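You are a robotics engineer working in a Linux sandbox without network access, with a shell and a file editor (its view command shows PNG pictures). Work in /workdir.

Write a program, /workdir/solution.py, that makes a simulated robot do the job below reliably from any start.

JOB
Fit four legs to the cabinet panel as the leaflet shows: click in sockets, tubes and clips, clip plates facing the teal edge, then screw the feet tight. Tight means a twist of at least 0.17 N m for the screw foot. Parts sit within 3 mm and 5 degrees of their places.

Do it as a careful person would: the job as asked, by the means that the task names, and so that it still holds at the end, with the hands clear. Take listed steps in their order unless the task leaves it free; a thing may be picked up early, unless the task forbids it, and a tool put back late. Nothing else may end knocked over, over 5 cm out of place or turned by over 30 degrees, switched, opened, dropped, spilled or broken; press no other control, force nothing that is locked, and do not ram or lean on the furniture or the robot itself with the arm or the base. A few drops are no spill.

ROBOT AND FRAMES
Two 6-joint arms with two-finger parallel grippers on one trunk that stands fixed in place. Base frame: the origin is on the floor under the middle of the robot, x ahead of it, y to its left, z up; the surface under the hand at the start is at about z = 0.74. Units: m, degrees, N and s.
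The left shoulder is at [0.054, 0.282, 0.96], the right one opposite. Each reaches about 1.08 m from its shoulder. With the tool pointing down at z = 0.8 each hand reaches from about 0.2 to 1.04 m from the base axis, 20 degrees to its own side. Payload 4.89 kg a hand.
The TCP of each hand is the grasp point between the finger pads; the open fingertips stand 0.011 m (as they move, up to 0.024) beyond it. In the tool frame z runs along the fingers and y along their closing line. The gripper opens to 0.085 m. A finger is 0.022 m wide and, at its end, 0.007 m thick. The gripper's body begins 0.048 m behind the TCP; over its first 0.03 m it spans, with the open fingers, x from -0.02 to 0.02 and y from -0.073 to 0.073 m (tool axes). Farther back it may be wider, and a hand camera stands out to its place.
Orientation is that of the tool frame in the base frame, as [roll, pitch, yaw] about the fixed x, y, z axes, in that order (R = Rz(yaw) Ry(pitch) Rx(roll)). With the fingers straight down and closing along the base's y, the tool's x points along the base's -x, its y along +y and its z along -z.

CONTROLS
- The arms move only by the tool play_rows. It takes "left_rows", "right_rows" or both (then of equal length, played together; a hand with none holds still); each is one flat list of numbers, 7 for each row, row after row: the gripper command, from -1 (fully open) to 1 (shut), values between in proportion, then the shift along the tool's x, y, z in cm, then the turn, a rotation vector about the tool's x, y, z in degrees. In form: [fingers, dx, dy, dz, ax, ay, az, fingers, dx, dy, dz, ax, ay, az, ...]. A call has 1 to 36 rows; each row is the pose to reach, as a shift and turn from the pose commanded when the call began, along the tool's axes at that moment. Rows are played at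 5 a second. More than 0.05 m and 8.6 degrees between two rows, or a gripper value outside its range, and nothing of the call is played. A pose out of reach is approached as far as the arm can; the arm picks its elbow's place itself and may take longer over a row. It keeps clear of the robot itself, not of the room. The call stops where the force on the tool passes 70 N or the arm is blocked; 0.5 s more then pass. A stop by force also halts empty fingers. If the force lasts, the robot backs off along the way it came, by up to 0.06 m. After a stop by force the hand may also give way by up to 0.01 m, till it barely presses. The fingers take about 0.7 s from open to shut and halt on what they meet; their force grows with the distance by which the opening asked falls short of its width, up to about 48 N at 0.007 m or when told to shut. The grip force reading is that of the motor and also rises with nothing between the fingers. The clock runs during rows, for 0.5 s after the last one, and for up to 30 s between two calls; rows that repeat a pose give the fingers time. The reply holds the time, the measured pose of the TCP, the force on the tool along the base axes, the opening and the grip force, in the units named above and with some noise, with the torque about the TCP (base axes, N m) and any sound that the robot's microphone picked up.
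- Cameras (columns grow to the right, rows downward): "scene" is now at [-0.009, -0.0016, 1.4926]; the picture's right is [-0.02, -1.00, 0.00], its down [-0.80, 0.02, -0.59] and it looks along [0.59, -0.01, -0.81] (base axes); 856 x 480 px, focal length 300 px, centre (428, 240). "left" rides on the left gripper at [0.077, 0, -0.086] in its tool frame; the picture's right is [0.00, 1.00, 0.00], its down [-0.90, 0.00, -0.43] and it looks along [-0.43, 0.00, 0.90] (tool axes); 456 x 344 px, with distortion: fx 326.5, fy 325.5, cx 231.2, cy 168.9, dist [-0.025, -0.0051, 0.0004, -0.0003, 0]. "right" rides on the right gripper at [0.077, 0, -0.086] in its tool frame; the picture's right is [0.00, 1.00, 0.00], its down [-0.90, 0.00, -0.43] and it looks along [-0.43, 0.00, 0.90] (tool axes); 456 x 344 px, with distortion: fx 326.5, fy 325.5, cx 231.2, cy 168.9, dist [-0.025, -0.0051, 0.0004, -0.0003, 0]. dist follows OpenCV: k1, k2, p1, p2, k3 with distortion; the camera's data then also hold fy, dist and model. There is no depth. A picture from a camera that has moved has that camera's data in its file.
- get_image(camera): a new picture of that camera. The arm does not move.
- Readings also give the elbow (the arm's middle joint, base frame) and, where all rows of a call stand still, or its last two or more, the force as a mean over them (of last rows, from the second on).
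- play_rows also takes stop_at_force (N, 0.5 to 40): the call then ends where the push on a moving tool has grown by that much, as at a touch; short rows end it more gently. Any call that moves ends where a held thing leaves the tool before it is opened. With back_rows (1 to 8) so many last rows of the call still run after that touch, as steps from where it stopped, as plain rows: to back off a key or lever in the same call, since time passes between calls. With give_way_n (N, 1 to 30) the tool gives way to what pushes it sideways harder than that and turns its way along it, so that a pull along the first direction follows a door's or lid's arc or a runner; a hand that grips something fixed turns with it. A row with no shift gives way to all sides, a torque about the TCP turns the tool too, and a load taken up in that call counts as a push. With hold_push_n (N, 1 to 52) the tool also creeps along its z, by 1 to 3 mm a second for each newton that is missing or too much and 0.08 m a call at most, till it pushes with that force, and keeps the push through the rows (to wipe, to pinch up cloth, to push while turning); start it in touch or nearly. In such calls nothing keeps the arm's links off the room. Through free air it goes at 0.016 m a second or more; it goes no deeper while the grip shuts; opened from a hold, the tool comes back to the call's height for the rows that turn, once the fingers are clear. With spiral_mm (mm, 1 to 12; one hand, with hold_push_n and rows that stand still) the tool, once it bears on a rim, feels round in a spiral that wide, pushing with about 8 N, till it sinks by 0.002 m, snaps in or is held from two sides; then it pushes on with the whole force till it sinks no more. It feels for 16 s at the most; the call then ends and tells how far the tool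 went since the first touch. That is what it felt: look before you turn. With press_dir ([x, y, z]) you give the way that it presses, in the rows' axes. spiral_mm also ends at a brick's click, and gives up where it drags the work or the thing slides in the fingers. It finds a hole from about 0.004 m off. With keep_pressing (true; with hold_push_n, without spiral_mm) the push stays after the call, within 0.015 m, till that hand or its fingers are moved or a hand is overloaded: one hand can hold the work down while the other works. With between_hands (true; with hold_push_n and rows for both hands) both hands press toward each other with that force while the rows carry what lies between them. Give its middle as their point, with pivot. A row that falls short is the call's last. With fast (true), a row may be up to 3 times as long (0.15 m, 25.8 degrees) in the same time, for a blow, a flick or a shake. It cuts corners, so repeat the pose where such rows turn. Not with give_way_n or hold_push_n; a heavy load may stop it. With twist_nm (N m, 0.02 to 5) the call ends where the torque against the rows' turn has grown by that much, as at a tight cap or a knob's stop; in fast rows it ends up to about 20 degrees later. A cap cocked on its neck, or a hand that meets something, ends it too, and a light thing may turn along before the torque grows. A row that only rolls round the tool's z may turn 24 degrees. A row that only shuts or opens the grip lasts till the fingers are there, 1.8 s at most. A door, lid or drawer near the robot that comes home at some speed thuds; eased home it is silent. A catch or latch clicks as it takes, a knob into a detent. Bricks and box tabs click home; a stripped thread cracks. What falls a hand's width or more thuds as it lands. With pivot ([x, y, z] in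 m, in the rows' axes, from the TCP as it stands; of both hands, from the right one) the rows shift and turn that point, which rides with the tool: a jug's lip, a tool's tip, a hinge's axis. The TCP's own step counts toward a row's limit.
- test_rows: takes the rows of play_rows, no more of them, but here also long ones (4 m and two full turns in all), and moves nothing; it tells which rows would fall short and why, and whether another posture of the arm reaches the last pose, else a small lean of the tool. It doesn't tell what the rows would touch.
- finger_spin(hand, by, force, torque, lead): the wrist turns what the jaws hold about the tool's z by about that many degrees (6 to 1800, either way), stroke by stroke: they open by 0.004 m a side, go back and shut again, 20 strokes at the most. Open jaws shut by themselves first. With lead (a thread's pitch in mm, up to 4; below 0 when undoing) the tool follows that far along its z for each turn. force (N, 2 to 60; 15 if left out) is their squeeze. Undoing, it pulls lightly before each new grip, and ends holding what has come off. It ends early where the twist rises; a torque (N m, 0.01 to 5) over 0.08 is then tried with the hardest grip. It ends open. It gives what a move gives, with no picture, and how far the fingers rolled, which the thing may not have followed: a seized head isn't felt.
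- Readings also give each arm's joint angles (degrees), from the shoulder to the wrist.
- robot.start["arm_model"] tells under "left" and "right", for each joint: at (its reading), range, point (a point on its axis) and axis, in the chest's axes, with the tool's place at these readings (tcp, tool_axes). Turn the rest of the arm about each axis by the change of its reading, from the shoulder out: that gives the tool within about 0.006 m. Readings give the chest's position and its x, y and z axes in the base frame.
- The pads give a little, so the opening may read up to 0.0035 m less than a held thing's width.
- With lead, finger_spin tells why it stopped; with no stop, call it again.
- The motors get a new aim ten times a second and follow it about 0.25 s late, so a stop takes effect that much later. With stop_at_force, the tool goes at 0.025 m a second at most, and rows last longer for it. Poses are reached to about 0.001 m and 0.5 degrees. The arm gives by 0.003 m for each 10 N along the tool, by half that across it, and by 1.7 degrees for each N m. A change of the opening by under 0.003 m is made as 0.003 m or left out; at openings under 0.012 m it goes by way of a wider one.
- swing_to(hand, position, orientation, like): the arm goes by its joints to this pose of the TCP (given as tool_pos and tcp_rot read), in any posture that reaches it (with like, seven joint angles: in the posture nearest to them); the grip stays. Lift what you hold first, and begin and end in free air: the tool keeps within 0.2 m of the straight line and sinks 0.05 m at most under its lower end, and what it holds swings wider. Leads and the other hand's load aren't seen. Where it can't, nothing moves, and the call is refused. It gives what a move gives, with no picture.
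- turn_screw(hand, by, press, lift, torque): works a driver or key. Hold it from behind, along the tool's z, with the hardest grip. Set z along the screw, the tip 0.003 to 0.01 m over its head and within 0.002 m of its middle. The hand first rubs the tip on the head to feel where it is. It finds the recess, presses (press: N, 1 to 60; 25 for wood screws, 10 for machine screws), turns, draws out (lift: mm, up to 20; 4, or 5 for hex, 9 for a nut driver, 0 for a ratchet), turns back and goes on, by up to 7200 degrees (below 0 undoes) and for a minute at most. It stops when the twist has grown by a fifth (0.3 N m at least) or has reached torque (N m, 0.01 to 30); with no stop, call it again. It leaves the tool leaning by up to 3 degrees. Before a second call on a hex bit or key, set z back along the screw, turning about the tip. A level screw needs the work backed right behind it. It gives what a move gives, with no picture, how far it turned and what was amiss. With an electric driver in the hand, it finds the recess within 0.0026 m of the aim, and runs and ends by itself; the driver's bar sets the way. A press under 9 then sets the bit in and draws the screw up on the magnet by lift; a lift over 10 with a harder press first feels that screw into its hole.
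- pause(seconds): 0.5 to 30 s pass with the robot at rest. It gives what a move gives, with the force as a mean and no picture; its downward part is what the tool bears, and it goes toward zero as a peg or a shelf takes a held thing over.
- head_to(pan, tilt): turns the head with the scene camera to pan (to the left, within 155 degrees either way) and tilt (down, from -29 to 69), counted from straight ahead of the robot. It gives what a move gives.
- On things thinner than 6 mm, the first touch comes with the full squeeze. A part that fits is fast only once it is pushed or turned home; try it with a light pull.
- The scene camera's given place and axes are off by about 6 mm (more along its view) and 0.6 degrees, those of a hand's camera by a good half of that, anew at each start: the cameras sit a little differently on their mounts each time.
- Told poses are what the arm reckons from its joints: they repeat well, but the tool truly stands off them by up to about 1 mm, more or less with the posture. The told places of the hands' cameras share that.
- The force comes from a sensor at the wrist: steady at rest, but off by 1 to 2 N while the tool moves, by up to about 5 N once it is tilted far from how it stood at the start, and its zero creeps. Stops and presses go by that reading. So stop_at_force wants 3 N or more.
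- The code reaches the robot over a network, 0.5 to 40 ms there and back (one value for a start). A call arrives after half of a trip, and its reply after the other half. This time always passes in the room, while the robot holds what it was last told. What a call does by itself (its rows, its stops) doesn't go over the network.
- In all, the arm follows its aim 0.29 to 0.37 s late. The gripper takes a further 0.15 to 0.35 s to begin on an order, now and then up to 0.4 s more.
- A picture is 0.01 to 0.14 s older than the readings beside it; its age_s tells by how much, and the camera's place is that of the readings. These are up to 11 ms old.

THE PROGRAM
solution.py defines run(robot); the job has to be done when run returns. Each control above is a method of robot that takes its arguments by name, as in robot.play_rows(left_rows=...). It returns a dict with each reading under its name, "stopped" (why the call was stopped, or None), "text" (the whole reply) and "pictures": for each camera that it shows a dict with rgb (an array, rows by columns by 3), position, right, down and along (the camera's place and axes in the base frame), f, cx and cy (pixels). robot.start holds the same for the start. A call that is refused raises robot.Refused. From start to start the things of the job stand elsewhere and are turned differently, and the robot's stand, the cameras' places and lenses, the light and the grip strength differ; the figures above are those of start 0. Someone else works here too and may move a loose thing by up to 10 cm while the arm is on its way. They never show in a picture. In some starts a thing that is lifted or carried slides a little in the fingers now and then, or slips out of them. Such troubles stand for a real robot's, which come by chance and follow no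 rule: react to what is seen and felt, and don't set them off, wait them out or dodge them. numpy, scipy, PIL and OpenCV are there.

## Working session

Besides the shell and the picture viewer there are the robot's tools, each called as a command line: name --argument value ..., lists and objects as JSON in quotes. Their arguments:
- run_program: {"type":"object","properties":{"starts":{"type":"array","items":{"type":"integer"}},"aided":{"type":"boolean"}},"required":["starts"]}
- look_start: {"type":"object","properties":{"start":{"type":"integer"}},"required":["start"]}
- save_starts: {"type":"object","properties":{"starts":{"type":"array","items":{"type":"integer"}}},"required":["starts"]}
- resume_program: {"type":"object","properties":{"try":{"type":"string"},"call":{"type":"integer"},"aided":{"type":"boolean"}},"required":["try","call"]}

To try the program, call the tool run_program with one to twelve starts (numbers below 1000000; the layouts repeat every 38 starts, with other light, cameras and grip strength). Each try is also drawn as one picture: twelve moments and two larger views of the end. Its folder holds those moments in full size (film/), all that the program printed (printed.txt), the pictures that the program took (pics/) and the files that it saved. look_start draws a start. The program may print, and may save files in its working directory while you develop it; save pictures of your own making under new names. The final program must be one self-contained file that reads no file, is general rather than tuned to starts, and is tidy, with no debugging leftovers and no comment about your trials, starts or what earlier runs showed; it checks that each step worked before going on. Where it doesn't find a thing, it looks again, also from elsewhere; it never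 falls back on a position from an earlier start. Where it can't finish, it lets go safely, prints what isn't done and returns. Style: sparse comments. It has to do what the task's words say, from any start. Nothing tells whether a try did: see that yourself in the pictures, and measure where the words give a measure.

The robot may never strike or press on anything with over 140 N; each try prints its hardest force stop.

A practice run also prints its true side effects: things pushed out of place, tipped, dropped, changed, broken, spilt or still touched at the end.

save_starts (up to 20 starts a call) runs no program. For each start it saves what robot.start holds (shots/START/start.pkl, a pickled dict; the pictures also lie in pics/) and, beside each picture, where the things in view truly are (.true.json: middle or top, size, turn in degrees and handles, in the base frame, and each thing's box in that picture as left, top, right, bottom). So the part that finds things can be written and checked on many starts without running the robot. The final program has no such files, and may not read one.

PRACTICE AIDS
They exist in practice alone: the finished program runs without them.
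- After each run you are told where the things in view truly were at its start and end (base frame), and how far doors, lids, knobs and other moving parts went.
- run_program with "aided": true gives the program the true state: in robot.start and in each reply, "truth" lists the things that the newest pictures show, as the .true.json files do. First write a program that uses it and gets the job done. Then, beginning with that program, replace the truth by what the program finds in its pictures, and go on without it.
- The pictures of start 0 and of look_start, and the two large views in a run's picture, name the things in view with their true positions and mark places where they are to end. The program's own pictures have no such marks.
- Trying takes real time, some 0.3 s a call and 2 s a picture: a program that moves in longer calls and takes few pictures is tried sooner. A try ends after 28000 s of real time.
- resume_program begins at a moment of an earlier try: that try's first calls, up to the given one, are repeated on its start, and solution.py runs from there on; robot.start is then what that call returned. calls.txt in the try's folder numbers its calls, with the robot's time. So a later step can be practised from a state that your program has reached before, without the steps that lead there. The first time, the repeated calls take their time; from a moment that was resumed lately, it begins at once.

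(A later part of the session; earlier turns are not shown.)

View /workdir/tmp/m.png

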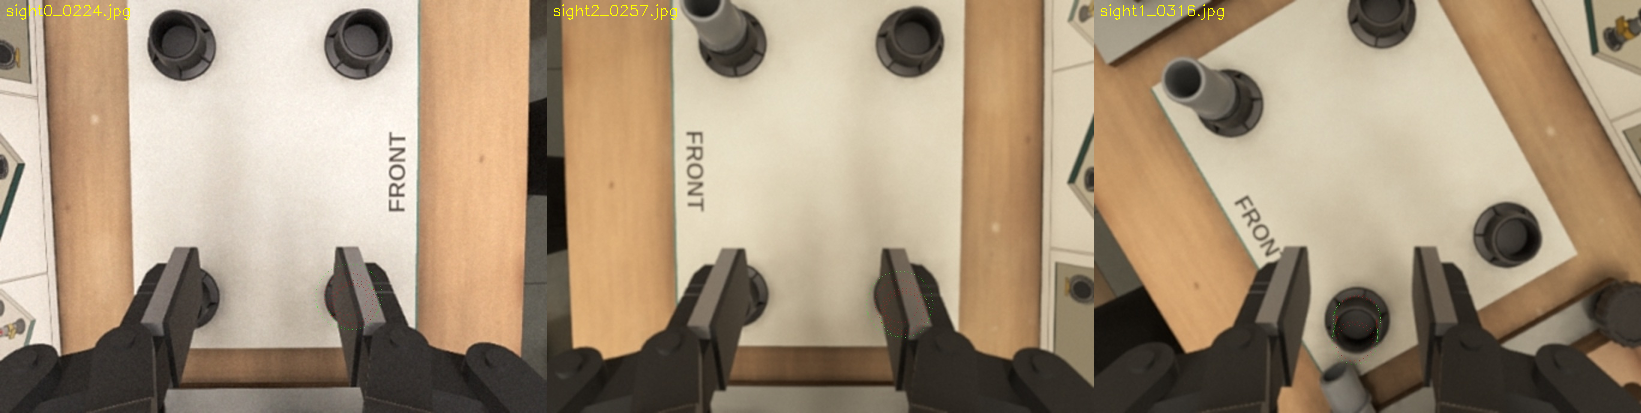

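```bash
cd /workdir; wc -l src/*.py; cat src/a_base.py src/b_shapes.py
```

```text
  110 src/a_base.py
  143 src/a_old.py
  182 src/b_shapes.py
  230 src/c_vision.py
  235 src/d_parts.py
   63 src/dev.py
   58 src/e_world.py
  212 src/f_arm.py
  201 src/g_cell.py
  157 src/h_grips.py
  368 src/i_job.py
 1959 total
import functools
import itertools

import cv2
import numpy as np
from numpy.lib.stride_tricks import sliding_window_view
from scipy import ndimage
from scipy.optimize import least_squares
from scipy.spatial.transform import Rotation

UP = np.array([0.0, 0.0, 1.0])
DOWN = np.diag([-1.0, 1.0, -1.0])
OPEN = 0.085
TABLE = 0.74
PANEL_TOP = TABLE + 0.018
HOLES = np.array([[-0.105, -0.0725, 0], [0.105, -0.0725, 0], [0.105, 0.0725, 0], [-0.105, 0.0725, 0]])


class Trouble(Exception):
    pass


def unit(v):
    v = np.asarray(v, float)
    return v / np.maximum(np.linalg.norm(v, axis=-1, keepdims=True), 1e-12)


def turn(vector):
    return Rotation.from_rotvec(vector, degrees=True).as_matrix()


def turn_of(matrix):
    return Rotation.from_matrix(matrix).as_rotvec(degrees=True)


def yawed(angle):
    return turn([0, 0, angle])


def heading(angle):
    return np.array([np.cos(np.radians(angle)), np.sin(np.radians(angle)), 0.0])


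def wrap(angle):
    return (angle + 180.0) % 360.0 - 180.0


def angle_between(a, b):
    return float(np.degrees(np.arccos(np.clip(unit(a) @ unit(b), -1, 1))))


def across(axis):
    u = unit(np.cross(axis, UP if abs(axis[2]) < 0.9 else [0.0, 1.0, 0.0]))
    return u, np.cross(axis, u)


def tip_reach(opening):
    """How far the fingertips stand beyond the TCP."""
    return min(0.024, np.sqrt(0.05715 ** 2 - (opening / 2 - 0.005) ** 2) - 0.032)


class Kinematics:
    """Closed-form model of one arm in its elbow-up posture; angles in degrees."""

    def __init__(self, model, chest):
        point, axis = np.array(model["point"]) + chest, np.array(model["axis"])
        self.base, self.sign = point[0], np.sign(axis[0, 2])
        flat = point - np.outer((point - self.base) @ axis[1], axis[1])
        self.upper = np.linalg.norm(flat[3] - flat[1])
        self.fore = np.linalg.norm(flat[4] - flat[3])
        self.offset = (point[5] - self.base) @ axis[1]
        self.wrist = abs((point[6] - point[5]) @ axis[5])
        self.tool = abs((np.array(model["tcp"]) + chest - point[5]) @ axis[6])
        self.limits = np.delete(np.array(model["range"]), 2, axis=0)
        self.limits[4] = 12.0, 168.0

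    def inverse(self, p, R):
        """Joint angles for poses, and the least distance to a joint's limit."""
        p, R = np.reshape(p, (-1, 3)), np.reshape(R, (-1, 3, 3))
        z = R[:, :, 2]
        w = p - self.tool * z - self.base
        far = np.maximum(np.hypot(w[:, 0], w[:, 1]), abs(self.offset) + 1e-6)
        pan = np.arctan2(w[:, 1], w[:, 0]) - np.arcsin(self.offset / far)
        out = np.stack([np.cos(pan), np.sin(pan), 0 * pan], 1)
        side = np.cross(UP, out)
        a = unit(np.cross(z, side))
        r, h = ((w - self.wrist * a) * out).sum(1), (w - self.wrist * a)[:, 2]
        cos = (r * r + h * h - self.upper ** 2 - self.fore ** 2) / (2 * self.upper * self.fore)
        elbow = np.arccos(np.clip(cos, -1, 1))
        lift = np.arctan2(r, h) - np.arctan2(self.fore * np.sin(elbow), self.upper + self.fore * np.cos(elbow))
        pitch = np.arctan2(-a[:, 2], (a * out).sum(1))
        swing = np.arccos(np.clip(self.sign * (z * side).sum(1), -1, 1))
        roll = np.arctan2((np.cross(-a, R[:, :, 0]) * z).sum(1), (-a * R[:, :, 0]).sum(1))
        q = np.degrees(np.stack([self.sign * pan, lift, elbow, lift + elbow - pitch, swing, self.sign * roll], 1))
        return q, np.minimum(q - self.limits[:, 0], self.limits[:, 1] - q).min(1)

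    def forward(self, q):
        """Tool poses and the joints' places (shoulder, elbow, wrists) for joint angles."""
        pan, lift, elbow, bend, swing, roll = np.radians(np.reshape(q, (-1, 6))).T[:, :, None]
        out = np.hstack([np.cos(pan), self.sign * np.sin(pan), 0 * pan])
        side = np.cross(UP, out)
        ray = lambda t: np.sin(t) * out + np.cos(t) * UP
        knee = self.base + self.upper * ray(lift)
        first = knee + self.fore * ray(lift + elbow)
        second = first + self.offset * side
        a = ray(lift + elbow - bend + np.pi / 2)
        third = second + self.wrist * a
        z = self.sign * np.cos(swing) * side + np.sin(swing) * np.cross(side, a)
        x = -np.cos(roll) * a - self.sign * np.sin(roll) * np.cross(z, a)
        return third + self.tool * z, np.stack([x, np.cross(z, x), z], 2), np.stack([knee, first, second, third], 1)
from a_base import *  # DEV

INNER, OUTLINE, MARK = range(3)


def box_distance(points, half):
    d = np.abs(points) - half
    return np.linalg.norm(np.maximum(d, 0), axis=-1) + np.minimum(d.max(-1), 0)


def corners(low, high):
    return np.array([[x, y, z] for x in (low[0], high[0]) for y in (low[1], high[1]) for z in (low[2], high[2])])


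def grid(xs, ys, zs):
    return np.stack(np.meshgrid(xs, ys, zs, indexing="ij"), -1).reshape(-1, 3)


def circle(radius, height, count):
    a = np.arange(count) * 2 * np.pi / count
    return np.stack([radius * np.cos(a), radius * np.sin(a), np.full(count, float(height))], 1)


class Shape:
    """A part turned about its z (up when fitted), in mm from its lower end; the first ring is its telltale mark."""

    def __init__(self, name, tone, outline, rings, walls, lumps, blocks=()):
        self.name, self.tone = name, tone
        outline = np.array(outline, float)
        self.half, self.radius = outline[:, 1].max() / 2000, outline[:, 0].max() / 1000
        place = lambda rows: [np.reshape(row, (-1, 2)) / 1000 - [0, self.half] for row in rows]
        self.walls = place(walls)
        self.blocks = [(np.array(low) / 1000, np.array(high) / 1000) for low, high in blocks]
        solid = np.zeros((400, 800), np.uint8)
        for sign in (1, -1):
            cv2.fillPoly(solid, [np.round(outline * [4 * sign, 4] + [400, 40]).astype(np.int32)], 1)
        field = ndimage.distance_transform_edt(1 - solid) - ndimage.distance_transform_edt(solid)
        self.field = (field[:, 400:] / 4000).astype(np.float32)
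        points, tangents = [], []
        for r, z in place([rings])[0]:
            points.append(circle(r, z, int(r * 2000)))
            tangents.append(unit(np.cross(UP, points[-1])))
        self.marked = len(points[0])
        self.lumps = [np.vstack([circle(r, z, 20) for r, z in lump]) for lump in place(lumps)]
        if outline[:, 0].min() > 0:
            rims = np.stack([circle(r, z, 12) for r, z in place([outline])[0]], 1)
            self.lumps = [np.vstack([rims[k - 1], rims[k]]) for k in range(12)]
        for low, high in self.blocks:
            self.lumps.append(corners(low, high))
            for a, b in itertools.combinations(self.lumps[-1], 2):
                if np.count_nonzero(a != b) == 1:
                    n = int(np.linalg.norm(b - a) / 0.003) + 1
                    points.append(a + (np.arange(n)[:, None] + 0.5) / n * (b - a))
                    tangents.append(np.tile(unit(b - a), (n, 1)))
        self.points, self.tangents = np.vstack(points), np.vstack(tangents)
        self.hull = np.vstack(self.lumps)
        self.cuts = np.cumsum([len(lump) for lump in self.lumps])[:-1]
        self.size = np.linalg.norm(self.hull, axis=1).max()

    def distance(self, points):
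        col = np.hypot(points[..., 0], points[..., 1]) * 4000
        row = (points[..., 2] + self.half) * 4000 + 40
        c, r = np.minimum(col, 399), np.clip(row, 0, 399)
        d = self.field[(r + 0.5).astype(int), (c + 0.5).astype(int)] + np.hypot(col - c, row - r) / 4000
        for low, high in self.blocks:
            d = np.minimum(d, box_distance(points - (low + high) / 2, (high - low) / 2))
        return d

    def edges(self, eye, stride=1):
        """Edge points seen from eye, their sideways directions, and their kinds."""
        points, tangents = [self.points], [self.tangents]
        far, bearing = max(np.hypot(eye[0], eye[1]), 1e-6), np.arctan2(eye[1], eye[0])
        for (r0, z0), (r1, z1) in self.walls:
            cos = (r0 + (r1 - r0) * (eye[2] - z0) / (z1 - z0)) / far
            n = int((z1 - z0) / 0.002) + 1
            for a in bearing + np.arccos(cos) * np.array([1, -1]) if abs(cos) < 0.97 else ():
                low, high = (np.array([r * np.cos(a), r * np.sin(a), z]) for r, z in ((r0, z0), (r1, z1)))
                points.append(low + (np.arange(n)[:, None] + 0.5) / n * (high - low))
                tangents.append(np.tile(unit(high - low), (n, 1)))
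        points, tangents = np.vstack(points)[::stride], np.vstack(tangents)[::stride]
        ray = unit(eye - points)
        side = np.cross(ray, tangents)
        steps = np.geomspace(0.0012, 2 * self.size, 22)[:, None, None]
        seen = (self.distance(points + steps * ray).min(0) > -0.0005) & (np.linalg.norm(side, axis=1) > 0.3)
        points, ray, side = points[seen], ray[seen], unit(side[seen])
        steps = np.r_[-steps[::2], np.zeros((1, 1, 1)), steps[::2]]
        free = [self.distance(points + s * 0.0012 * side + steps * ray).min(0) > 0 for s in (1, -1)]
        kind = np.where(free[0] != free[1], OUTLINE, np.where(np.flatnonzero(seen) * stride < self.marked, MARK, INNER))
        inward = np.where(kind == MARK, (side * points)[:, :2].sum(1) < 0, free[1])
        return points, np.where(inward[:, None], -side, side), kind


SOCKET = Shape("socket", "dark",
               outline=[(0, 0), (5.8, 0), (7, 1.5), (7, 11.8), (28, 11.8), (28, 15.7), (20.6, 15.7), (19.8, 38),
                        (17.5, 38), (15.2, 35.5), (15.2, 18), (0, 18)],
               rings=[(17.5, 38), (5.8, 0.4), (28, 11.8), (28, 15.7), (20.7, 15.8), (19.8, 38), (15.2, 35.5), (15.1, 18)],
               walls=[[(7, 1.5), (7, 11.8)], [(28, 11.8), (28, 15.7)], [(20.1, 30), (19.8, 38)]],
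               lumps=[[(7, 0), (7, 12)], [(28, 12), (28, 15.5)], [(23, 15.5), (19.8, 38)]])
TUBE = Shape("tube", "blue",
             outline=[(0, 0), (13.8, 0), (15, 1.5), (15, 31), (17.8, 31), (17.8, 34), (15, 34), (15, 75), (14, 76),
                      (12, 76), (12, 62), (0, 62)],
             rings=[(12, 76), (14, 0.3), (17.8, 31), (17.8, 34), (14.2, 75.8)],
             walls=[[(15, 2), (15, 30)], [(17.8, 31), (17.8, 34)], [(15, 35), (15, 75)]],
             lumps=[[(15, 0), (15, 76)], [(18, 31), (18, 34)]])
FOOT = Shape("foot", "dark",
             outline=[(0, 0), (7.7, 0), (9.3, 1.5), (9.3, 22.5), (15.3, 22.5), (15.3, 27.5), (22, 27.5), (25.5, 30.2),
                      (25.5, 40.5), (23.7, 42), (20, 42), (18, 40.5), (0, 40.5)],
             rings=[(19.3, 40.8), (7.7, 0.3), (15.3, 22.5), (25.5, 30.2), (25.5, 40.5), (23.7, 42)],
             walls=[[(9.3, 1.5), (9.3, 22.5)], [(15.3, 22.5), (15.3, 26.5)], [(25.5, 30.2), (25.5, 40.5)]],
             lumps=[[(9, 0), (9, 23)], [(15, 23), (15, 28)], [(22, 27.5), (25.5, 30.2)], [(25.5, 30.2), (25.5, 42)]])
CLIP = Shape("clip", "yellow",
             outline=[(15.7, 0), (19.5, 0), (19.5, 18), (15.7, 18)],
             rings=[(15.7, 18), (19.5, 0), (19.5, 18), (15.7, 0)],
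             walls=[[(19.5, 0), (19.5, 18)]],
             lumps=[],
             blocks=[((18, -6, -7), (27.5, 6, 7)), ((27.5, -17.5, -9), (30.5, 17.5, 9))])
SHAPES = SOCKET, TUBE, CLIP, FOOT


class Part:
    """A shape at a pose; below the level floor it is hidden in its seat."""

    def __init__(self, shape, p, R, score=0.0, floor=-np.inf):
        self.shape, self.p, self.R, self.score, self.floor = shape, np.array(p, float), R, score, floor

    @property
    def axis(self):
        return self.R[:, 2]

    def placed(self, points):
        return self.p + points @ self.R.T

    def distance(self, points):
        return self.shape.distance((points - self.p) @ self.R)

    def carried(self, p, R):
        return Part(self.shape, p + R @ self.p, R @ self.R, self.score)

    def seen_from(self, p, R):
        return self.carried(-R.T @ p, R.T)


def frame_of(axis):
    return np.stack([*across(unit(axis)), unit(axis)], 1)


def hand_lumps(opening):
    """Convex pieces of the fingers and their links, in the tool's frame."""
    h, t = opening / 2, tip_reach(opening)
    link = [(h + 0.001, t - 0.040), (h + 0.014, t - 0.040), (h + 0.032, t - 0.048), (0.069, -0.076), (0.069, -0.09),
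            (0.007, -0.08)]
    lumps = [corners(*box) for box in hand_boxes(opening)[:2]]
    lumps.append(np.array([[x, y, z] for x in (-0.0195, 0.0195) for y, z in link]))
    return lumps + [lump * [1, -1, 1] for lump in lumps]


def hand_boxes(opening):
    """Boxes round one finger, the body and the camera; the other half of the hand mirrors them in y."""
    h, t = opening / 2, tip_reach(opening)
    return np.array([[(-0.011, h, t - 0.038), (0.011, h + 0.0075, t)],
                     [(-0.008, h + 0.007, t - 0.042), (0.008, h + 0.0135, t - 0.006)],
                     [(-0.0195, h, t - 0.055), (0.0195, min(h + 0.034, 0.073), t - 0.040)],
                     [(-0.0195, 0, t - 0.075), (0.0195, min(h + 0.047, 0.073), t - 0.055)],
                     [(-0.0195, 0, -0.098), (0.0195, 0.072, t - 0.075)],
                     [(-0.055, 0, -0.12), (0.0375, 0.022, -0.08)],
                     [(0.0375, 0, -0.125), (0.099, 0.017, -0.079)]])


@functools.lru_cache(64)
def hand_points(opening):
    points = []
    for k, (low, high) in enumerate(hand_boxes(opening)):
        counts = np.ceil((high - low) / (0.008 if k < 2 else 0.018)).astype(int) + 1
        inside = grid(*map(np.linspace, low, high, counts))
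        points.append(inside[(np.isclose(inside, high) | np.isclose(inside, low) & (low != 0)).any(1)])
    points = np.vstack(points)
    return np.vstack([points, points * [1, -1, 1]])


def hand_distance(points, opening):
    points = np.where([False, True, False], np.abs(points), points)
    return np.min([box_distance(points - (low + high) / 2, (high - low) / 2) for low, high in hand_boxes(opening)], 0)
```

```bash
cd /workdir; cat src/c_vision.py
```

```text
from b_shapes import *  # DEV


def sample(image, pixels):
    pixels = np.asarray(pixels, np.float32)
    rows = pixels.reshape(-1, pixels.shape[-2], 2)
    return cv2.remap(image, rows, None, cv2.INTER_LINEAR, borderMode=cv2.BORDER_REPLICATE).reshape(pixels.shape[:-1])


def fill_hull(image, pixels, value):
    hull = cv2.convexHull(np.round(np.clip(pixels, -3000, 3000) * 16).astype(np.int32))
    cv2.fillConvexPoly(image, hull, value, shift=4)


def camera_pose(picture):
    axes = np.array([picture["right"], picture["down"], picture["along"]], float).T
    return np.array(picture["position"], float), Rotation.from_matrix(axes).as_matrix()


class View:
    """A picture, the pose of its camera, and how much each pixel looks like each material."""

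    def __init__(self, picture, neutral=0.0):
        rgb = picture["rgb"].astype(np.float32)
        self.focal = np.array([picture["f"], picture.get("fy", picture["f"])])
        self.centre = np.array([picture["cx"], picture["cy"]])
        self.dist = np.array(picture.get("dist", np.zeros(5)), float)
        self.told = self.position, self.axes = camera_pose(picture)
        self.size = np.array(rgb.shape[1::-1])
        self.gray = cv2.GaussianBlur(rgb.mean(2), (0, 0), 0.7)
        log = np.log(cv2.GaussianBlur(rgb, (0, 0), 1.0) + 4)
        self.blue = log[..., 2] - (log[..., 0] + log[..., 1]) / 2
        self.green = log[..., 1] - log[..., 0]
        self.neutral, self.tones, self.ridges, self.tool = neutral, {}, None, None
        self.picture = picture  # DEV
        self.clear = np.ones(self.gray.shape, np.uint8)

    def correct(self, fix):
        self.position, self.axes = self.told[0] + self.told[1] @ fix[:3], self.told[1] @ turn(fix[3:6])

    def cover(self, lumps, margin=2):
        mask = np.zeros_like(self.clear)
        for lump in lumps:
            lump = lump[(lump - self.position) @ self.axes[:, 2] > 0.005]
            if len(lump):
                fill_hull(mask, self.project(lump), 1)
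        self.clear &= 1 - cv2.dilate(mask, np.ones((2 * margin + 1,) * 2, np.uint8))

    def project(self, points):
        c = (np.asarray(points) - self.position) @ self.axes
        n = np.clip(c[..., :2] / np.maximum(c[..., 2:], 1e-3), -3, 3)
        k1, k2, p1, p2, k3 = self.dist
        x, y = n[..., 0], n[..., 1]
        r = np.minimum(x * x + y * y, 1.5)
        gain = 1 + r * (k1 + r * (k2 + r * k3))
        bent = np.stack([x * gain + 2 * p1 * x * y + p2 * (r + 2 * x * x),
                         y * gain + 2 * p2 * x * y + p1 * (r + 2 * y * y)], -1)
        return bent * self.focal + self.centre

    def on_level(self, pixels, z):
        n = ((np.asarray(pixels, float) - self.centre) / self.focal).reshape(-1, 1, 2)
        n = cv2.undistortPoints(n, np.eye(3), self.dist).reshape(-1, 2)
        rays = np.c_[n, np.ones(len(n))] @ self.axes.T
        return self.position + rays * (z - self.position[2]) / np.minimum(rays[:, 2:], -1e-3)

    def shows(self, pixels, margin=2):
        inside = ((pixels >= margin) & (pixels <= self.size - 1 - margin)).all(-1)
        at = np.clip(pixels + 0.5, 0, self.size - 1).astype(int)
        return inside & (self.clear[at[..., 1], at[..., 0]] > 0)

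    def tone(self, name):
        """From -1 to 1: how much each pixel looks dark, blue, yellow or like wood."""
        if name not in self.tones:
            blue = self.blue - self.neutral
            wood = (blue < -0.2) & (self.gray > 55) & (self.clear > 0)
            level = np.median(self.gray[wood]) if wood.mean() > 0.03 else 0.6 * np.percentile(self.gray, 80)
            gray = self.gray / level
            if name == "wood":
                tone = np.tanh((-0.17 - blue) / 0.06)
            elif name == "yellow":
                tone = np.minimum(np.tanh((-0.62 - blue) / 0.12), np.tanh((self.green - 0.36 * blue - 0.03) / 0.06))
            elif name == "dark":
                tone = np.tanh((0.72 + np.clip(blue + 0.12, -0.3, 0) * 1.3 - gray) / 0.1)
            else:
                tone = np.tanh((blue - 0.026) / 0.02)
                tone = np.where(blue > -0.1, np.maximum(tone, np.clip((0.8 - gray) * 6, -1, 0.1)), tone)
                tone = np.minimum(tone, np.clip((gray - 0.55) * 6, -0.3, 1))
            self.tones[name] = tone.astype(np.float32)
        return self.tones[name]


def find_holes(view):
    """Middles of the round holes in bright surfaces, taken at the panel's level."""
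    size = int(view.focal[0] * 0.028 / (view.position[2] - PANEL_TOP)) | 1
    ground = cv2.morphologyEx(view.gray, cv2.MORPH_CLOSE, np.ones((size, size), np.uint8))
    mask = (view.gray < 0.72 * ground) & (ground > 0.6 * np.percentile(ground, 97))
    _, _, stats, middles = cv2.connectedComponentsWithStats(mask.astype(np.uint8))
    spokes, radii, found = circle(1, 0, 24), np.arange(0.004, 0.012, 0.0001), []
    design = np.c_[spokes[:, :2], np.ones(24)]
    for area, middle in zip(stats[1:, 4], middles[1:]):
        at = view.on_level([middle], PANEL_TOP)[0]
        rim = view.project(at + 0.008 * spokes)
        if not view.shows(rim, 4).all() or not 0.5 < area / (cv2.contourArea(rim.astype(np.float32)) + 1e-6) < 1.7:
            continue
        for _ in range(2):
            profile = sample(view.gray, view.project(at + spokes[:, None] * radii[:, None]))
            r = radii[ndimage.gaussian_filter1d(profile, 6, axis=1, order=1).argmax(1)]
            fit = np.linalg.lstsq(design, r, rcond=None)[0]
            at = at + [fit[0], fit[1], 0]
        if np.std(r - design @ fit) < 0.0002 + 0.4 * np.linalg.norm(view.position - at) / view.focal[0]:
            found.append(at)
    return np.array(found).reshape(-1, 3)


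def fit_flat(model, seen):
    """The shift and yaw that lay the model's points on the seen ones."""
    a, b = (model - model.mean(0))[:, :2] @ [1, 1j], (seen - seen.mean(0))[:, :2] @ [1, 1j]
    yaw = np.degrees(np.angle(np.vdot(a, b)))
    return seen.mean(0) - yawed(yaw) @ model.mean(0), yaw


def find_panel(view):
    """Middle and yaw (but for a half turn) of the panel's pattern of holes, or None."""
    holes, best = find_holes(view), (0.008, None)
    for a, b in itertools.permutations(holes, 2):
        if abs(np.linalg.norm(a - b) - np.linalg.norm(HOLES[0] - HOLES[2])) < 0.015:
            p, yaw = fit_flat(HOLES[[0, 2]], np.array([a, b]))
            gaps = np.linalg.norm((p + HOLES @ yawed(yaw).T)[:, None] - holes, axis=2)
            if gaps.min(1).max() < best[0]:
                best = gaps.min(1).max(), fit_flat(HOLES, holes[gaps.argmin(1)])
    return best[1]


def calibrate(views, p, yaw):
    """A hand camera's offset from its told pose, and the panel's pose, from the holes in several views."""
    sights = []
    for view in views:
        for hole in find_holes(view):
            gaps = np.linalg.norm(p + HOLES @ yawed(yaw).T - hole, axis=1)
            if gaps.min() < 0.035:
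                sights.append((view, gaps.argmin(), view.project(hole)))

    def misses(x):
        holes = [x[6], x[7], PANEL_TOP] + HOLES @ yawed(x[8]).T
        for view in views:
            view.correct(x)
        return np.concatenate([view.project(holes[k]) - at for view, k, at in sights] + [x[:3] * 20, x[3:6] * 0.2])

    if len(sights) < 8:
        return None
    fit = least_squares(misses, [0] * 6 + [p[0], p[1], yaw], loss="soft_l1", f_scale=0.3,
                        x_scale=[0.001] * 3 + [0.1] * 3 + [0.001, 0.001, 0.1])
    if np.median(np.abs(misses(fit.x))) > 0.5:
        return None
    return fit.x[:6], np.array([*fit.x[6:8], PANEL_TOP]), fit.x[8]


def panel_tint(view, p, yaw):
    at = view.project(p + grid(np.linspace(-0.08, 0.08, 9), np.linspace(-0.06, 0.06, 9), [0]) @ yawed(yaw).T)
    return float(np.median(sample(view.blue, at)[view.shows(at)])) + 0.028


def tealness(views, p, yaw):
    """How much greener than the panel the long edge on the side of the panel's -y is."""
    total = 0.0
    for view in views:
        strip = grid(np.linspace(-0.13, 0.13, 27), np.linspace(-0.13, -0.118, 13), [0]).reshape(27, 13, 3)
        at = view.project(p + strip @ yawed(yaw).T)
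        green, seen = sample(view.green, at), view.shows(at).all(1)
        total += np.clip(green.max(1) - green[:, -1] - 0.04, 0, 0.2)[seen].sum()
    return total


def mean_tone(views, name, points, maps=None):
    total, count = 0.0, 0.0
    for k, view in enumerate(views):
        at = view.project(points)
        seen = view.shows(at)
        total, count = total + seen * sample(maps[k] if maps else view.tone(name), at), count + seen
    return total / np.maximum(count, 1), count


def match_furniture(views, points, woody, xs, ys, yaws):
    """The place and yaw at which the points look most like wood where they should, and least elsewhere."""
    def best(places, yaws):
        scores = [mean_tone(views, "wood", places[:, None] + points @ yawed(yaw).T)[0] @ woody for yaw in yaws]
        j, i = np.unravel_index(np.argmax(scores), (len(yaws), len(places)))
        return places[i], yaws[j], scores[j][i] / len(points)

    p, yaw, score = best(grid(xs, ys, [TABLE]), yaws)
    for step in (0.008, 0.003, 0.001):
        near = np.arange(-2, 3)
        p, yaw, score = best(p + grid(near * step, near * step, [0]), yaw + near * step * 300)
    return p, yaw, score


def outline_points(low, high, z, count):
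    xs, ys = np.linspace(low[0], high[0], count), np.linspace(low[1], high[1], count)
    return np.vstack([grid(xs, ys[[0, -1]], [z]), grid(xs[[0, -1]], ys[1:-1], [z])])


BOARD = [((-0.145, -0.13, 0), (0.145, 0.13, 0.012)), ((-0.095, -0.1, 0), (-0.045, 0.1, 0.026)),
         ((0.075, -0.1, 0), (0.125, 0.1, 0.036))]


def find_board(views, xs, ys, yaws):
    points, woody = [], []
    for (low, high), sign in zip(BOARD, (-1, 1, 1)):
        for inset in (0.004, 0.012, -0.004, -0.012):
            points.append(outline_points(np.add(low, inset), np.subtract(high, inset), high[2], 5))
            woody += [sign * np.sign(inset)] * len(points[-1])
    return match_furniture(views, np.vstack(points), np.array(woody), xs, ys, yaws)


def find_leaflet(views, xs, ys):
    face = lambda sides, zs: grid([0], sides, zs) @ np.array([[1, 0, 0], [0, 1, 0], [0.364, 0, 1]]) - [0.096, 0, 0]
    paper = np.vstack([face(np.linspace(-0.2, 0.2, 15), [0.008, 0.025]), face([-0.2, 0.2], np.arange(0.04, 0.13, 0.02))])
    wood = np.vstack([grid([-0.104, -0.12], np.linspace(-0.2, 0.2, 15), [0]), face([-0.225, 0.225], np.arange(0, 0.13, 0.02))])
    woody = np.r_[-np.ones(len(paper)), np.ones(len(wood))]
    return match_furniture(views, np.vstack([paper, wood]), woody, xs, ys, np.arange(-24, 25, 4))


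def match_panel(views, p, yaw):
    """The panel's pose by its outline, up to some way from where it stood."""
    inside = grid(np.linspace(-0.14, 0.14, 9), np.linspace(-0.108, 0.108, 7), [0.018])
    outside = outline_points((-0.163, -0.137), (0.163, 0.13), 0.009, 14)
    near = np.arange(-0.13, 0.131, 0.013)
    p, yaw, score = match_furniture(views, np.vstack([inside, outside]), np.r_[-np.ones(len(inside)), np.ones(len(outside))],
                                    p[0] + near, p[1] + near, yaw + np.arange(-40, 41, 5))
    return np.array([*p[:2], PANEL_TOP]), yaw, score
```

```bash
cd /workdir; cat src/d_parts.py src/e_world.py
```

```text
from c_vision import *  # DEV

PAR = {SOCKET: 0.6, TUBE: 0.51, CLIP: 0.68, FOOT: 0.6}


def silhouette(shape, pixels, size):
    mask = np.zeros(size[::-1], np.uint8)
    for lump in np.split(pixels, shape.cuts):
        fill_hull(mask, lump, 1)
    return mask


def attitudes(shape):
    if shape is CLIP:
        return [yawed(a) @ turn([0, tilt, 0]) @ yawed(spin) for a in range(0, 360, 15)
                for tilt, spin in ((0, 0), (90, 0), (90, 70), (90, 180))]
    tilts = {SOCKET: (28, 57, 85, 110, 150), TUBE: (55, 76, 90, 104), FOOT: (30, 58, 90, 122, 155)}[shape]
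    return [np.eye(3), turn([0, 180, 0])] + [yawed(a) @ turn([0, tilt, 0]) for tilt in tilts
                                             for a in np.arange(0, 360, 10 if shape is TUBE else 360 / 24 if 40 < tilt < 140 else 24)]


def edge_maps(view):
    """For each of eight directions, how near each pixel is to an edge that faces that way."""
    if view.ridges is None:
        gray = np.log(cv2.GaussianBlur(view.gray, (0, 0), 0.8) + 30)
        gx, gy = (cv2.Sobel(gray, cv2.CV_32F, *order) / 4 for order in ((1, 0), (0, 1)))
        size, angle = np.hypot(gx, gy) + 1e-6, np.arctan2(gy, gx)
        at = np.stack(np.meshgrid(*map(np.arange, view.size)), -1)
        step = np.stack([gx, gy], -1) / size[..., None]
        crest = (size >= sample(size, at + step)) & (size >= sample(size, at - step))
        strength = np.clip((size - 0.015) / 0.06, 0, 1) * crest * view.clear
        view.ridges = [strength * np.cos(angle - k * np.pi / 8) ** 8 for k in range(8)]
    return view.ridges


def propose(shape, views, spot, span, height, keep=4):
    """Poses near a spot, resting on the ground, at which the shape's edges and tone match the views best."""
    cell, near = 0.0015, np.arange(-span, span + 1e-6, 0.002)
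    levels = np.arange(TABLE + 0.008, TABLE + 0.075, 0.002)
    places = grid(spot[0] + near, spot[1] + near, levels)
    wide = np.arange(-25, len(near) + 25) * 0.002 - span
    relief = height(spot + grid(wide, wide, [0])).reshape(len(wide), -1)
    reliefs = np.stack([ndimage.minimum_filter(relief, 7), ndimage.maximum_filter(relief, 7)])
    reliefs = sliding_window_view(reliefs, (len(near),) * 2, (1, 2))
    inner, slack = int(1.3 * shape.size / cell), int((span + 0.02) / cell)
    patches = []
    for view in views:
        middle, scale = view.project(spot), view.focal[0] * cell / ((spot - view.position) @ view.axes[:, 2])
        if scale > 0 and view.shows(middle):
            cut = lambda image: cv2.warpAffine(
                image.astype(np.float32), np.c_[np.eye(2) * scale, middle - (inner + slack) * scale],
                (2 * (inner + slack) + 1,) * 2, flags=cv2.INTER_LINEAR | cv2.WARP_INVERSE_MAP)
            spread = np.ones((2 * int(scale / 2 + 0.5) + 1,) * 2, np.uint8)
            maps = [cv2.GaussianBlur(cut(cv2.dilate(image.astype(np.float32), spread)), (0, 0), 1.0) for image in edge_maps(view)]
            maps = np.array(maps + [0.1 * cut(view.tone(shape.tone) * view.clear)])
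            at = np.clip((view.project(places) - middle) / scale + slack + 0.5, 0, 2 * slack).astype(int)
            patches.append((view, scale, sliding_window_view(maps, (2 * slack + 1,) * 2, (1, 2)), at[:, 1] * (2 * slack + 1) + at[:, 0]))
    found = []
    for R in attitudes(shape) if patches else ():
        hull = shape.hull @ R.T
        i, j = np.round(hull[:, :2].T / 0.002).astype(int) + 25
        rests = reliefs[:, i, j] - hull[:, 2, None, None]
        racked = shape.cuts[0] if shape.tone == "dark" and R[2, 2] > 0.99 else 0
        low = np.maximum(rests[0, racked:].max(0), TABLE - hull[:, 2].min())
        allowed = np.flatnonzero((levels > low[..., None] - 0.004) & (levels < rests[1].max(0)[..., None] + 0.004))
        p, total = np.array([*spot[:2], np.median(low)]), 0.0
        for view, scale, windows, at in patches:
            points, side, _ = shape.edges((view.position - p) @ R, 2)
            points = p + points @ R.T
            pixels = view.project(np.vstack([[p], points, points + 0.001 * side @ R.T]))
            edge, out = np.split(pixels[1:] - pixels[0], 2)
            facing = np.round(np.arctan2(*(out - edge).T[::-1]) * 8 / np.pi).astype(int) % 8
            x, y = np.clip(np.stack([edge, 0.7 * edge]) / scale + inner + 0.5, 0, 2 * inner).astype(int).transpose(2, 0, 1)
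            match = windows[facing, y[0], x[0]].sum(0) / (len(edge) + 10) + windows[8, y[1, ::3], x[1, ::3]].mean(0)
            total = total + match.ravel()[at[allowed]]
        if len(allowed):
            found.append(Part(shape, places[allowed[total.argmax()]], R, total.max() / len(patches)))
    found.sort(key=lambda part: -part.score)
    chosen = []
    for part in found:
        wanted = len(chosen) < keep or abs(part.axis[2]) > 0.99 and shape is not CLIP
        if wanted and all(twist_between(part, other) > 22 for other in chosen):
            chosen.append(part)
    return chosen


def twist_between(a, b):
    tilt = angle_between(a.axis, b.axis)
    return max(min(tilt, 180 - tilt), angle_between(a.R[:, 0], b.R[:, 0])) if a.shape is CLIP else tilt


def edge_profiles(part, view, offsets):
    """The part's visible edge points, their normals in the picture, and the edge strength along these."""
    points, side, kind = part.shape.edges((view.position - part.p) @ part.R)
    points, side = part.placed(points), side @ part.R.T
    at = view.project(points)
    seen = view.shows(at, 3) & (points[:, 2] > part.floor)
    points, at, kind = points[seen], at[seen], kind[seen]
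    normal = unit(view.project(points + 0.0005 * side[seen]) - at)
    if not len(points):
        return points, normal, np.zeros((0, len(offsets))), kind
    line = at[:, None] + offsets[:, None] * normal[:, None]
    along = normal[:, None, ::-1] * [1, -1]

    def beside(image, s):
        return sum(sample(image, line + s * normal[:, None] + t * along) for t in (-1, 1)) / 2

    ahead, behind = beside(view.gray, 1), beside(view.gray, -1)
    level = (ahead + behind) / 2
    scale = level.mean(1, keepdims=True) + 30
    rise = (ahead - behind) / scale
    tint = (beside(view.blue, 1) - beside(view.blue, -1)) * np.clip(level / 80, 0, 1) ** 2
    if part.shape.tone == "dark":
        border = np.maximum(rise, -0.3 * rise)
    elif part.shape.tone == "blue":
        border = 0.6 * np.abs(rise) + np.clip(-2 * tint, 0, 0.3)
    else:
        border = 0.4 * np.abs(rise) + np.maximum(0.5 * tint, 0)
    strength = np.where(kind[:, None] == OUTLINE, border, np.abs(rise))
    if part.shape in (SOCKET, TUBE):
        strength[kind == MARK] = np.maximum(rise, -0.3 * rise)[kind == MARK]
    elif part.shape is FOOT and MARK in kind:
        a, b = ((beside(view.gray, s) - beside(view.gray, 0)) / scale for s in (2, -2))
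        thin = 2.5 * np.maximum(np.minimum(a, b), 0) + 1.5 * np.maximum(-np.maximum(a, b), 0)
        strength[kind == MARK] = thin[kind == MARK]
    return points, normal, strength, kind


def refine(part, views, reaches=(0.004, 0.003, 0.002, 0.0012), hold=None):
    """Moves the part's edges onto the pictures' edges; hold(part) gives further equations on the step."""
    for reach in reaches:
        rows, misses, weights = [], [], []
        for view in views:
            depth = np.linalg.norm(part.p - view.position) / view.focal[0]
            width = max(1.5, reach / depth)
            offsets = np.arange(-int(3 * width), int(3 * width) + 1) * 0.5
            points, normal, strength, kind = edge_profiles(part, view, offsets)
            if len(points) < 5:
                continue
            peak = (strength[:, 1:-1] >= strength[:, :-2]) & (strength[:, 1:-1] > strength[:, 2:])
            k = (np.sqrt(np.abs(strength[:, 1:-1])) * peak * np.exp(-0.5 * (offsets[1:-1] / width) ** 2)).argmax(1) + 1
            a, b, c = (strength[np.arange(len(k)), k + j] for j in (-1, 0, 1))
            shift = offsets[k] + 0.5 * np.clip(0.5 * (a - c) / np.minimum(a - 2 * b + c, -1e-6), -0.5, 0.5)
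            at = view.project(points)
            slope = np.stack([((view.project(points + 1e-4 * e) - at) * normal).sum(1) / 1e-4 for e in np.eye(3)], 1)
            rows.append(np.c_[slope, np.cross(points - part.p, slope)] * depth)
            misses.append(shift * depth)
            trust = np.clip(b / 0.12, 0, 1) ** 2 * peak.any(1) * np.where(kind == MARK, 2.5, 1)
            weights.append(trust / (0.0003 + 0.5 * depth) ** 2 / 8)
        if not rows:
            break
        J, miss, weight = np.vstack(rows), np.concatenate(misses), np.concatenate(weights)
        A, target = hold(part) if hold else (np.zeros((0, 6)), np.zeros(0))
        stiff, step = np.diag([1 / 0.01 ** 2] * 3 + [1 / 0.3 ** 2] * 3) + A.T @ A, np.zeros(6)
        for scale in (1.0, 0.5, 0.35, 0.3):
            w = weight / (1 + ((miss - J @ step) / (scale * reach)) ** 2) ** 2
            step = np.linalg.solve((J.T * w) @ J + stiff, (J.T * w) @ miss + A.T @ target)
        part = Part(part.shape, part.p + step[:3], turn(np.degrees(step[3:])) @ part.R, floor=part.floor)
    return part


def upright(part):
    """Holds a part upright at its height."""
    rows = np.eye(6)[2:5] / [[0.0001], [0.001], [0.001]]
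    return rows, np.r_[0, np.cross(part.axis, UP)[:2] / 0.001]


def level(part):
    """Holds a part's axis vertical, either way up."""
    return np.eye(6)[3:5] / 0.002, np.cross(part.axis, UP * np.sign(part.axis[2]))[:2] / 0.002


def support(part, views):
    """How well the pictures bear out the outline, inner edges, mark and tone, and how many edges are left over."""
    found, kinds, tones, left = [], [], [], []
    offsets = np.arange(-6, 7) * 0.5
    for view in views:
        points, _, strength, kind = edge_profiles(part, view, offsets)
        near, wide = strength[:, 4:9].max(1, initial=0), strength.max(1, initial=0)
        found.append(np.clip(near / np.where(kind == OUTLINE, 0.1, 0.07), 0, 1) * (near / np.maximum(wide, 1e-6)) ** 2)
        kinds.append(kind)
        if len(kind):
            mask = silhouette(part.shape, view.project(part.placed(part.shape.hull)), view.size) & view.clear
            tones.append(view.tone(part.shape.tone)[mask > 0])
            rest, reach = mask.copy(), int(0.002 * view.focal[0] / np.linalg.norm(part.p - view.position)) + 1
            for x, y in np.round(view.project(points)).astype(int):
                cv2.circle(rest, (x, y), reach, 0, -1)
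            left.append(sum(ridge[rest > 0].sum() for ridge in edge_maps(view)) / np.sqrt(mask.sum() + 1) / 10)
    found, kind = np.concatenate(found), np.concatenate(kinds)
    if (kind == OUTLINE).sum() < 15:
        return np.array([0, 0, 0, -1, 1])
    shares = [(found[kind == k].sum() + 4) / ((kind == k).sum() + 8) for k in (OUTLINE, INNER, MARK)]
    return np.array([*shares, np.concatenate(tones).mean(), np.mean(left)])


def rate(part, views, ground=None):
    """Scores a part: above 0 where the pictures bear it out, and less where it floats or is sunk in the ground."""
    part.score = support(part, views) @ [0.34, 0.28, 0.24, 0.14, -0.08] - PAR[part.shape]
    if ground:
        gaps = ground(part.placed(part.shape.hull))
        racked = part.shape.tone == "dark" and part.axis[2] > 0.95
        gap = min(abs(gaps.min()), abs(gaps[part.shape.cuts[0]:].min()) if racked else 1)
        part.score += 0.03 * (abs(part.axis[2]) > 0.9995) - np.clip(12 * (gap - 0.002), 0, 0.1)
    return part


def settle(guess, views, ground):
    """The best fit from a guess; one that is nearly vertical is also tried as exactly so."""
    parts = [refine(guess, views, hold=level)] if abs(guess.axis[2]) > 0.99 else []
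    parts.append(refine(parts[0], views, (0.002, 0.0012)) if parts else refine(guess, views))
    return max((rate(part, views, ground) for part in parts), key=lambda part: part.score)


def identify(tone, views, spot, world):
    """The likely parts at a spot, the best first."""
    guesses = [part for shape in SHAPES if shape.tone == tone
               for part in propose(shape, views, spot, 0.024 if shape is CLIP else 0.018, world.height)]
    return sorted((settle(guess, views, world.ground) for guess in guesses), key=lambda part: -part.score)


def spots_of(tone, levels, views, xs, ys, known):
    """Places at these heights where the views agree on a tone outside the known parts, the strongest first."""
    maps = []
    for view in views:
        image = np.maximum(view.tone(tone), 0) * view.clear
        for part in known:
            if view.shows(view.project(part.p), -60):
                image *= 1 - silhouette(part.shape, view.project(part.placed(1.1 * part.shape.hull)), view.size)
        maps.append(cv2.GaussianBlur(image, (0, 0), 0.007 * view.focal[0] / (view.position[2] - TABLE)))
    points = grid(xs, ys, TABLE + np.array(levels)).reshape(len(xs), -1, 3)
    value, count = mean_tone(views, tone, points, maps)
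    value = (value * count / (count + 0.3) * (count > 1)).reshape(len(xs), len(ys), -1)
    value = cv2.GaussianBlur(value.max(2), (0, 0), 1.2)
    peaks = np.argwhere((value == ndimage.maximum_filter(value, 7)) & (value > 0.17))
    return [np.array([xs[i], ys[j], TABLE + 0.03]) for i, j in sorted(peaks, key=lambda ij: -value[tuple(ij)])]
from d_parts import *  # DEV

PANEL = ((-0.15, -0.1245, -0.018), (0.15, 0.1175, 0))
SEAT = {SOCKET: TABLE + 0.025, TUBE: TABLE + 0.061, CLIP: TABLE + 0.066, FOOT: TABLE + 0.098}
MOUTH = {SOCKET: PANEL_TOP, TUBE: TABLE + 0.044, CLIP: TABLE + 0.099, FOOT: TABLE + 0.099}


class World:
    """What stands where. The panel's frame has the teal edge, and with it legs 0 and 1, on its -y."""

    def __init__(self):
        self.panel = self.leaflet = None
        self.boards, self.loose, self.legs = [], [], [[] for _ in HOLES]

    def hole(self, leg):
        return self.panel[0] + yawed(self.panel[1]) @ HOLES[leg]

    def seated(self, shape, leg):
        floor = TABLE + (0.076 if CLIP in self.legs[leg] else 0.045) if shape is TUBE else PANEL_TOP
        return Part(shape, [*self.hole(leg)[:2], SEAT[shape]], yawed(self.panel[1] - 90), floor=floor)

    @property
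    def fitted(self):
        return [self.seated(shape, leg) for leg, shapes in enumerate(self.legs) for shape in shapes]

    def boxes(self, points):
        """For each box of the furniture: the points from its middle, its half size and its top."""
        for (p, yaw), boxes in [(self.panel, [PANEL])] + [(board, BOARD) for board in self.boards]:
            local = (points - p) @ yawed(yaw)
            for low, high in np.array(boxes):
                yield local - (low + high) / 2, (high - low) / 2, p[2] + high[2]

    def ground(self, points):
        return np.min([points[..., 2] - TABLE] + [box_distance(at, half) for at, half, _ in self.boxes(points)], 0)

    def height(self, points):
        return np.max([np.where((np.abs(at) < half)[..., :2].all(-1), top, TABLE) for at, half, top in self.boxes(points)], 0)

    def leaflet_distance(self, points):
        x, y, z = np.moveaxis((points - self.leaflet[0]) @ yawed(self.leaflet[1]), -1, 0)
        slope = np.maximum((np.abs(x) - 0.096) * 0.94 + z * 0.342, z - 0.265)
        return np.hypot(np.maximum(slope, 0), np.maximum(np.abs(y) - 0.21, 0)) - 0.012

    def leaflet_points(self):
        x, y, z = grid([-1, 1], np.linspace(-0.21, 0.21, 15), np.linspace(0.03, 0.265, 10)).T
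        return self.leaflet[0] + np.stack([x * (0.096 - 0.364 * z), y, z], 1) @ yawed(self.leaflet[1]).T

    def distance(self, points, skip=()):
        d = np.minimum(self.leaflet_distance(points), points[..., 2] - TABLE - 0.13)
        low = points[..., 2] < TABLE + 0.21
        points = points[low]
        e = np.minimum(self.ground(points), self.leaflet_distance(points))
        for part in self.loose + self.fitted:
            if part not in skip:
                near = np.linalg.norm(points - part.p, axis=1) - part.shape.size < e
                e[near] = np.minimum(e[near], part.distance(points[near]))
        d[low] = e
        return d
```

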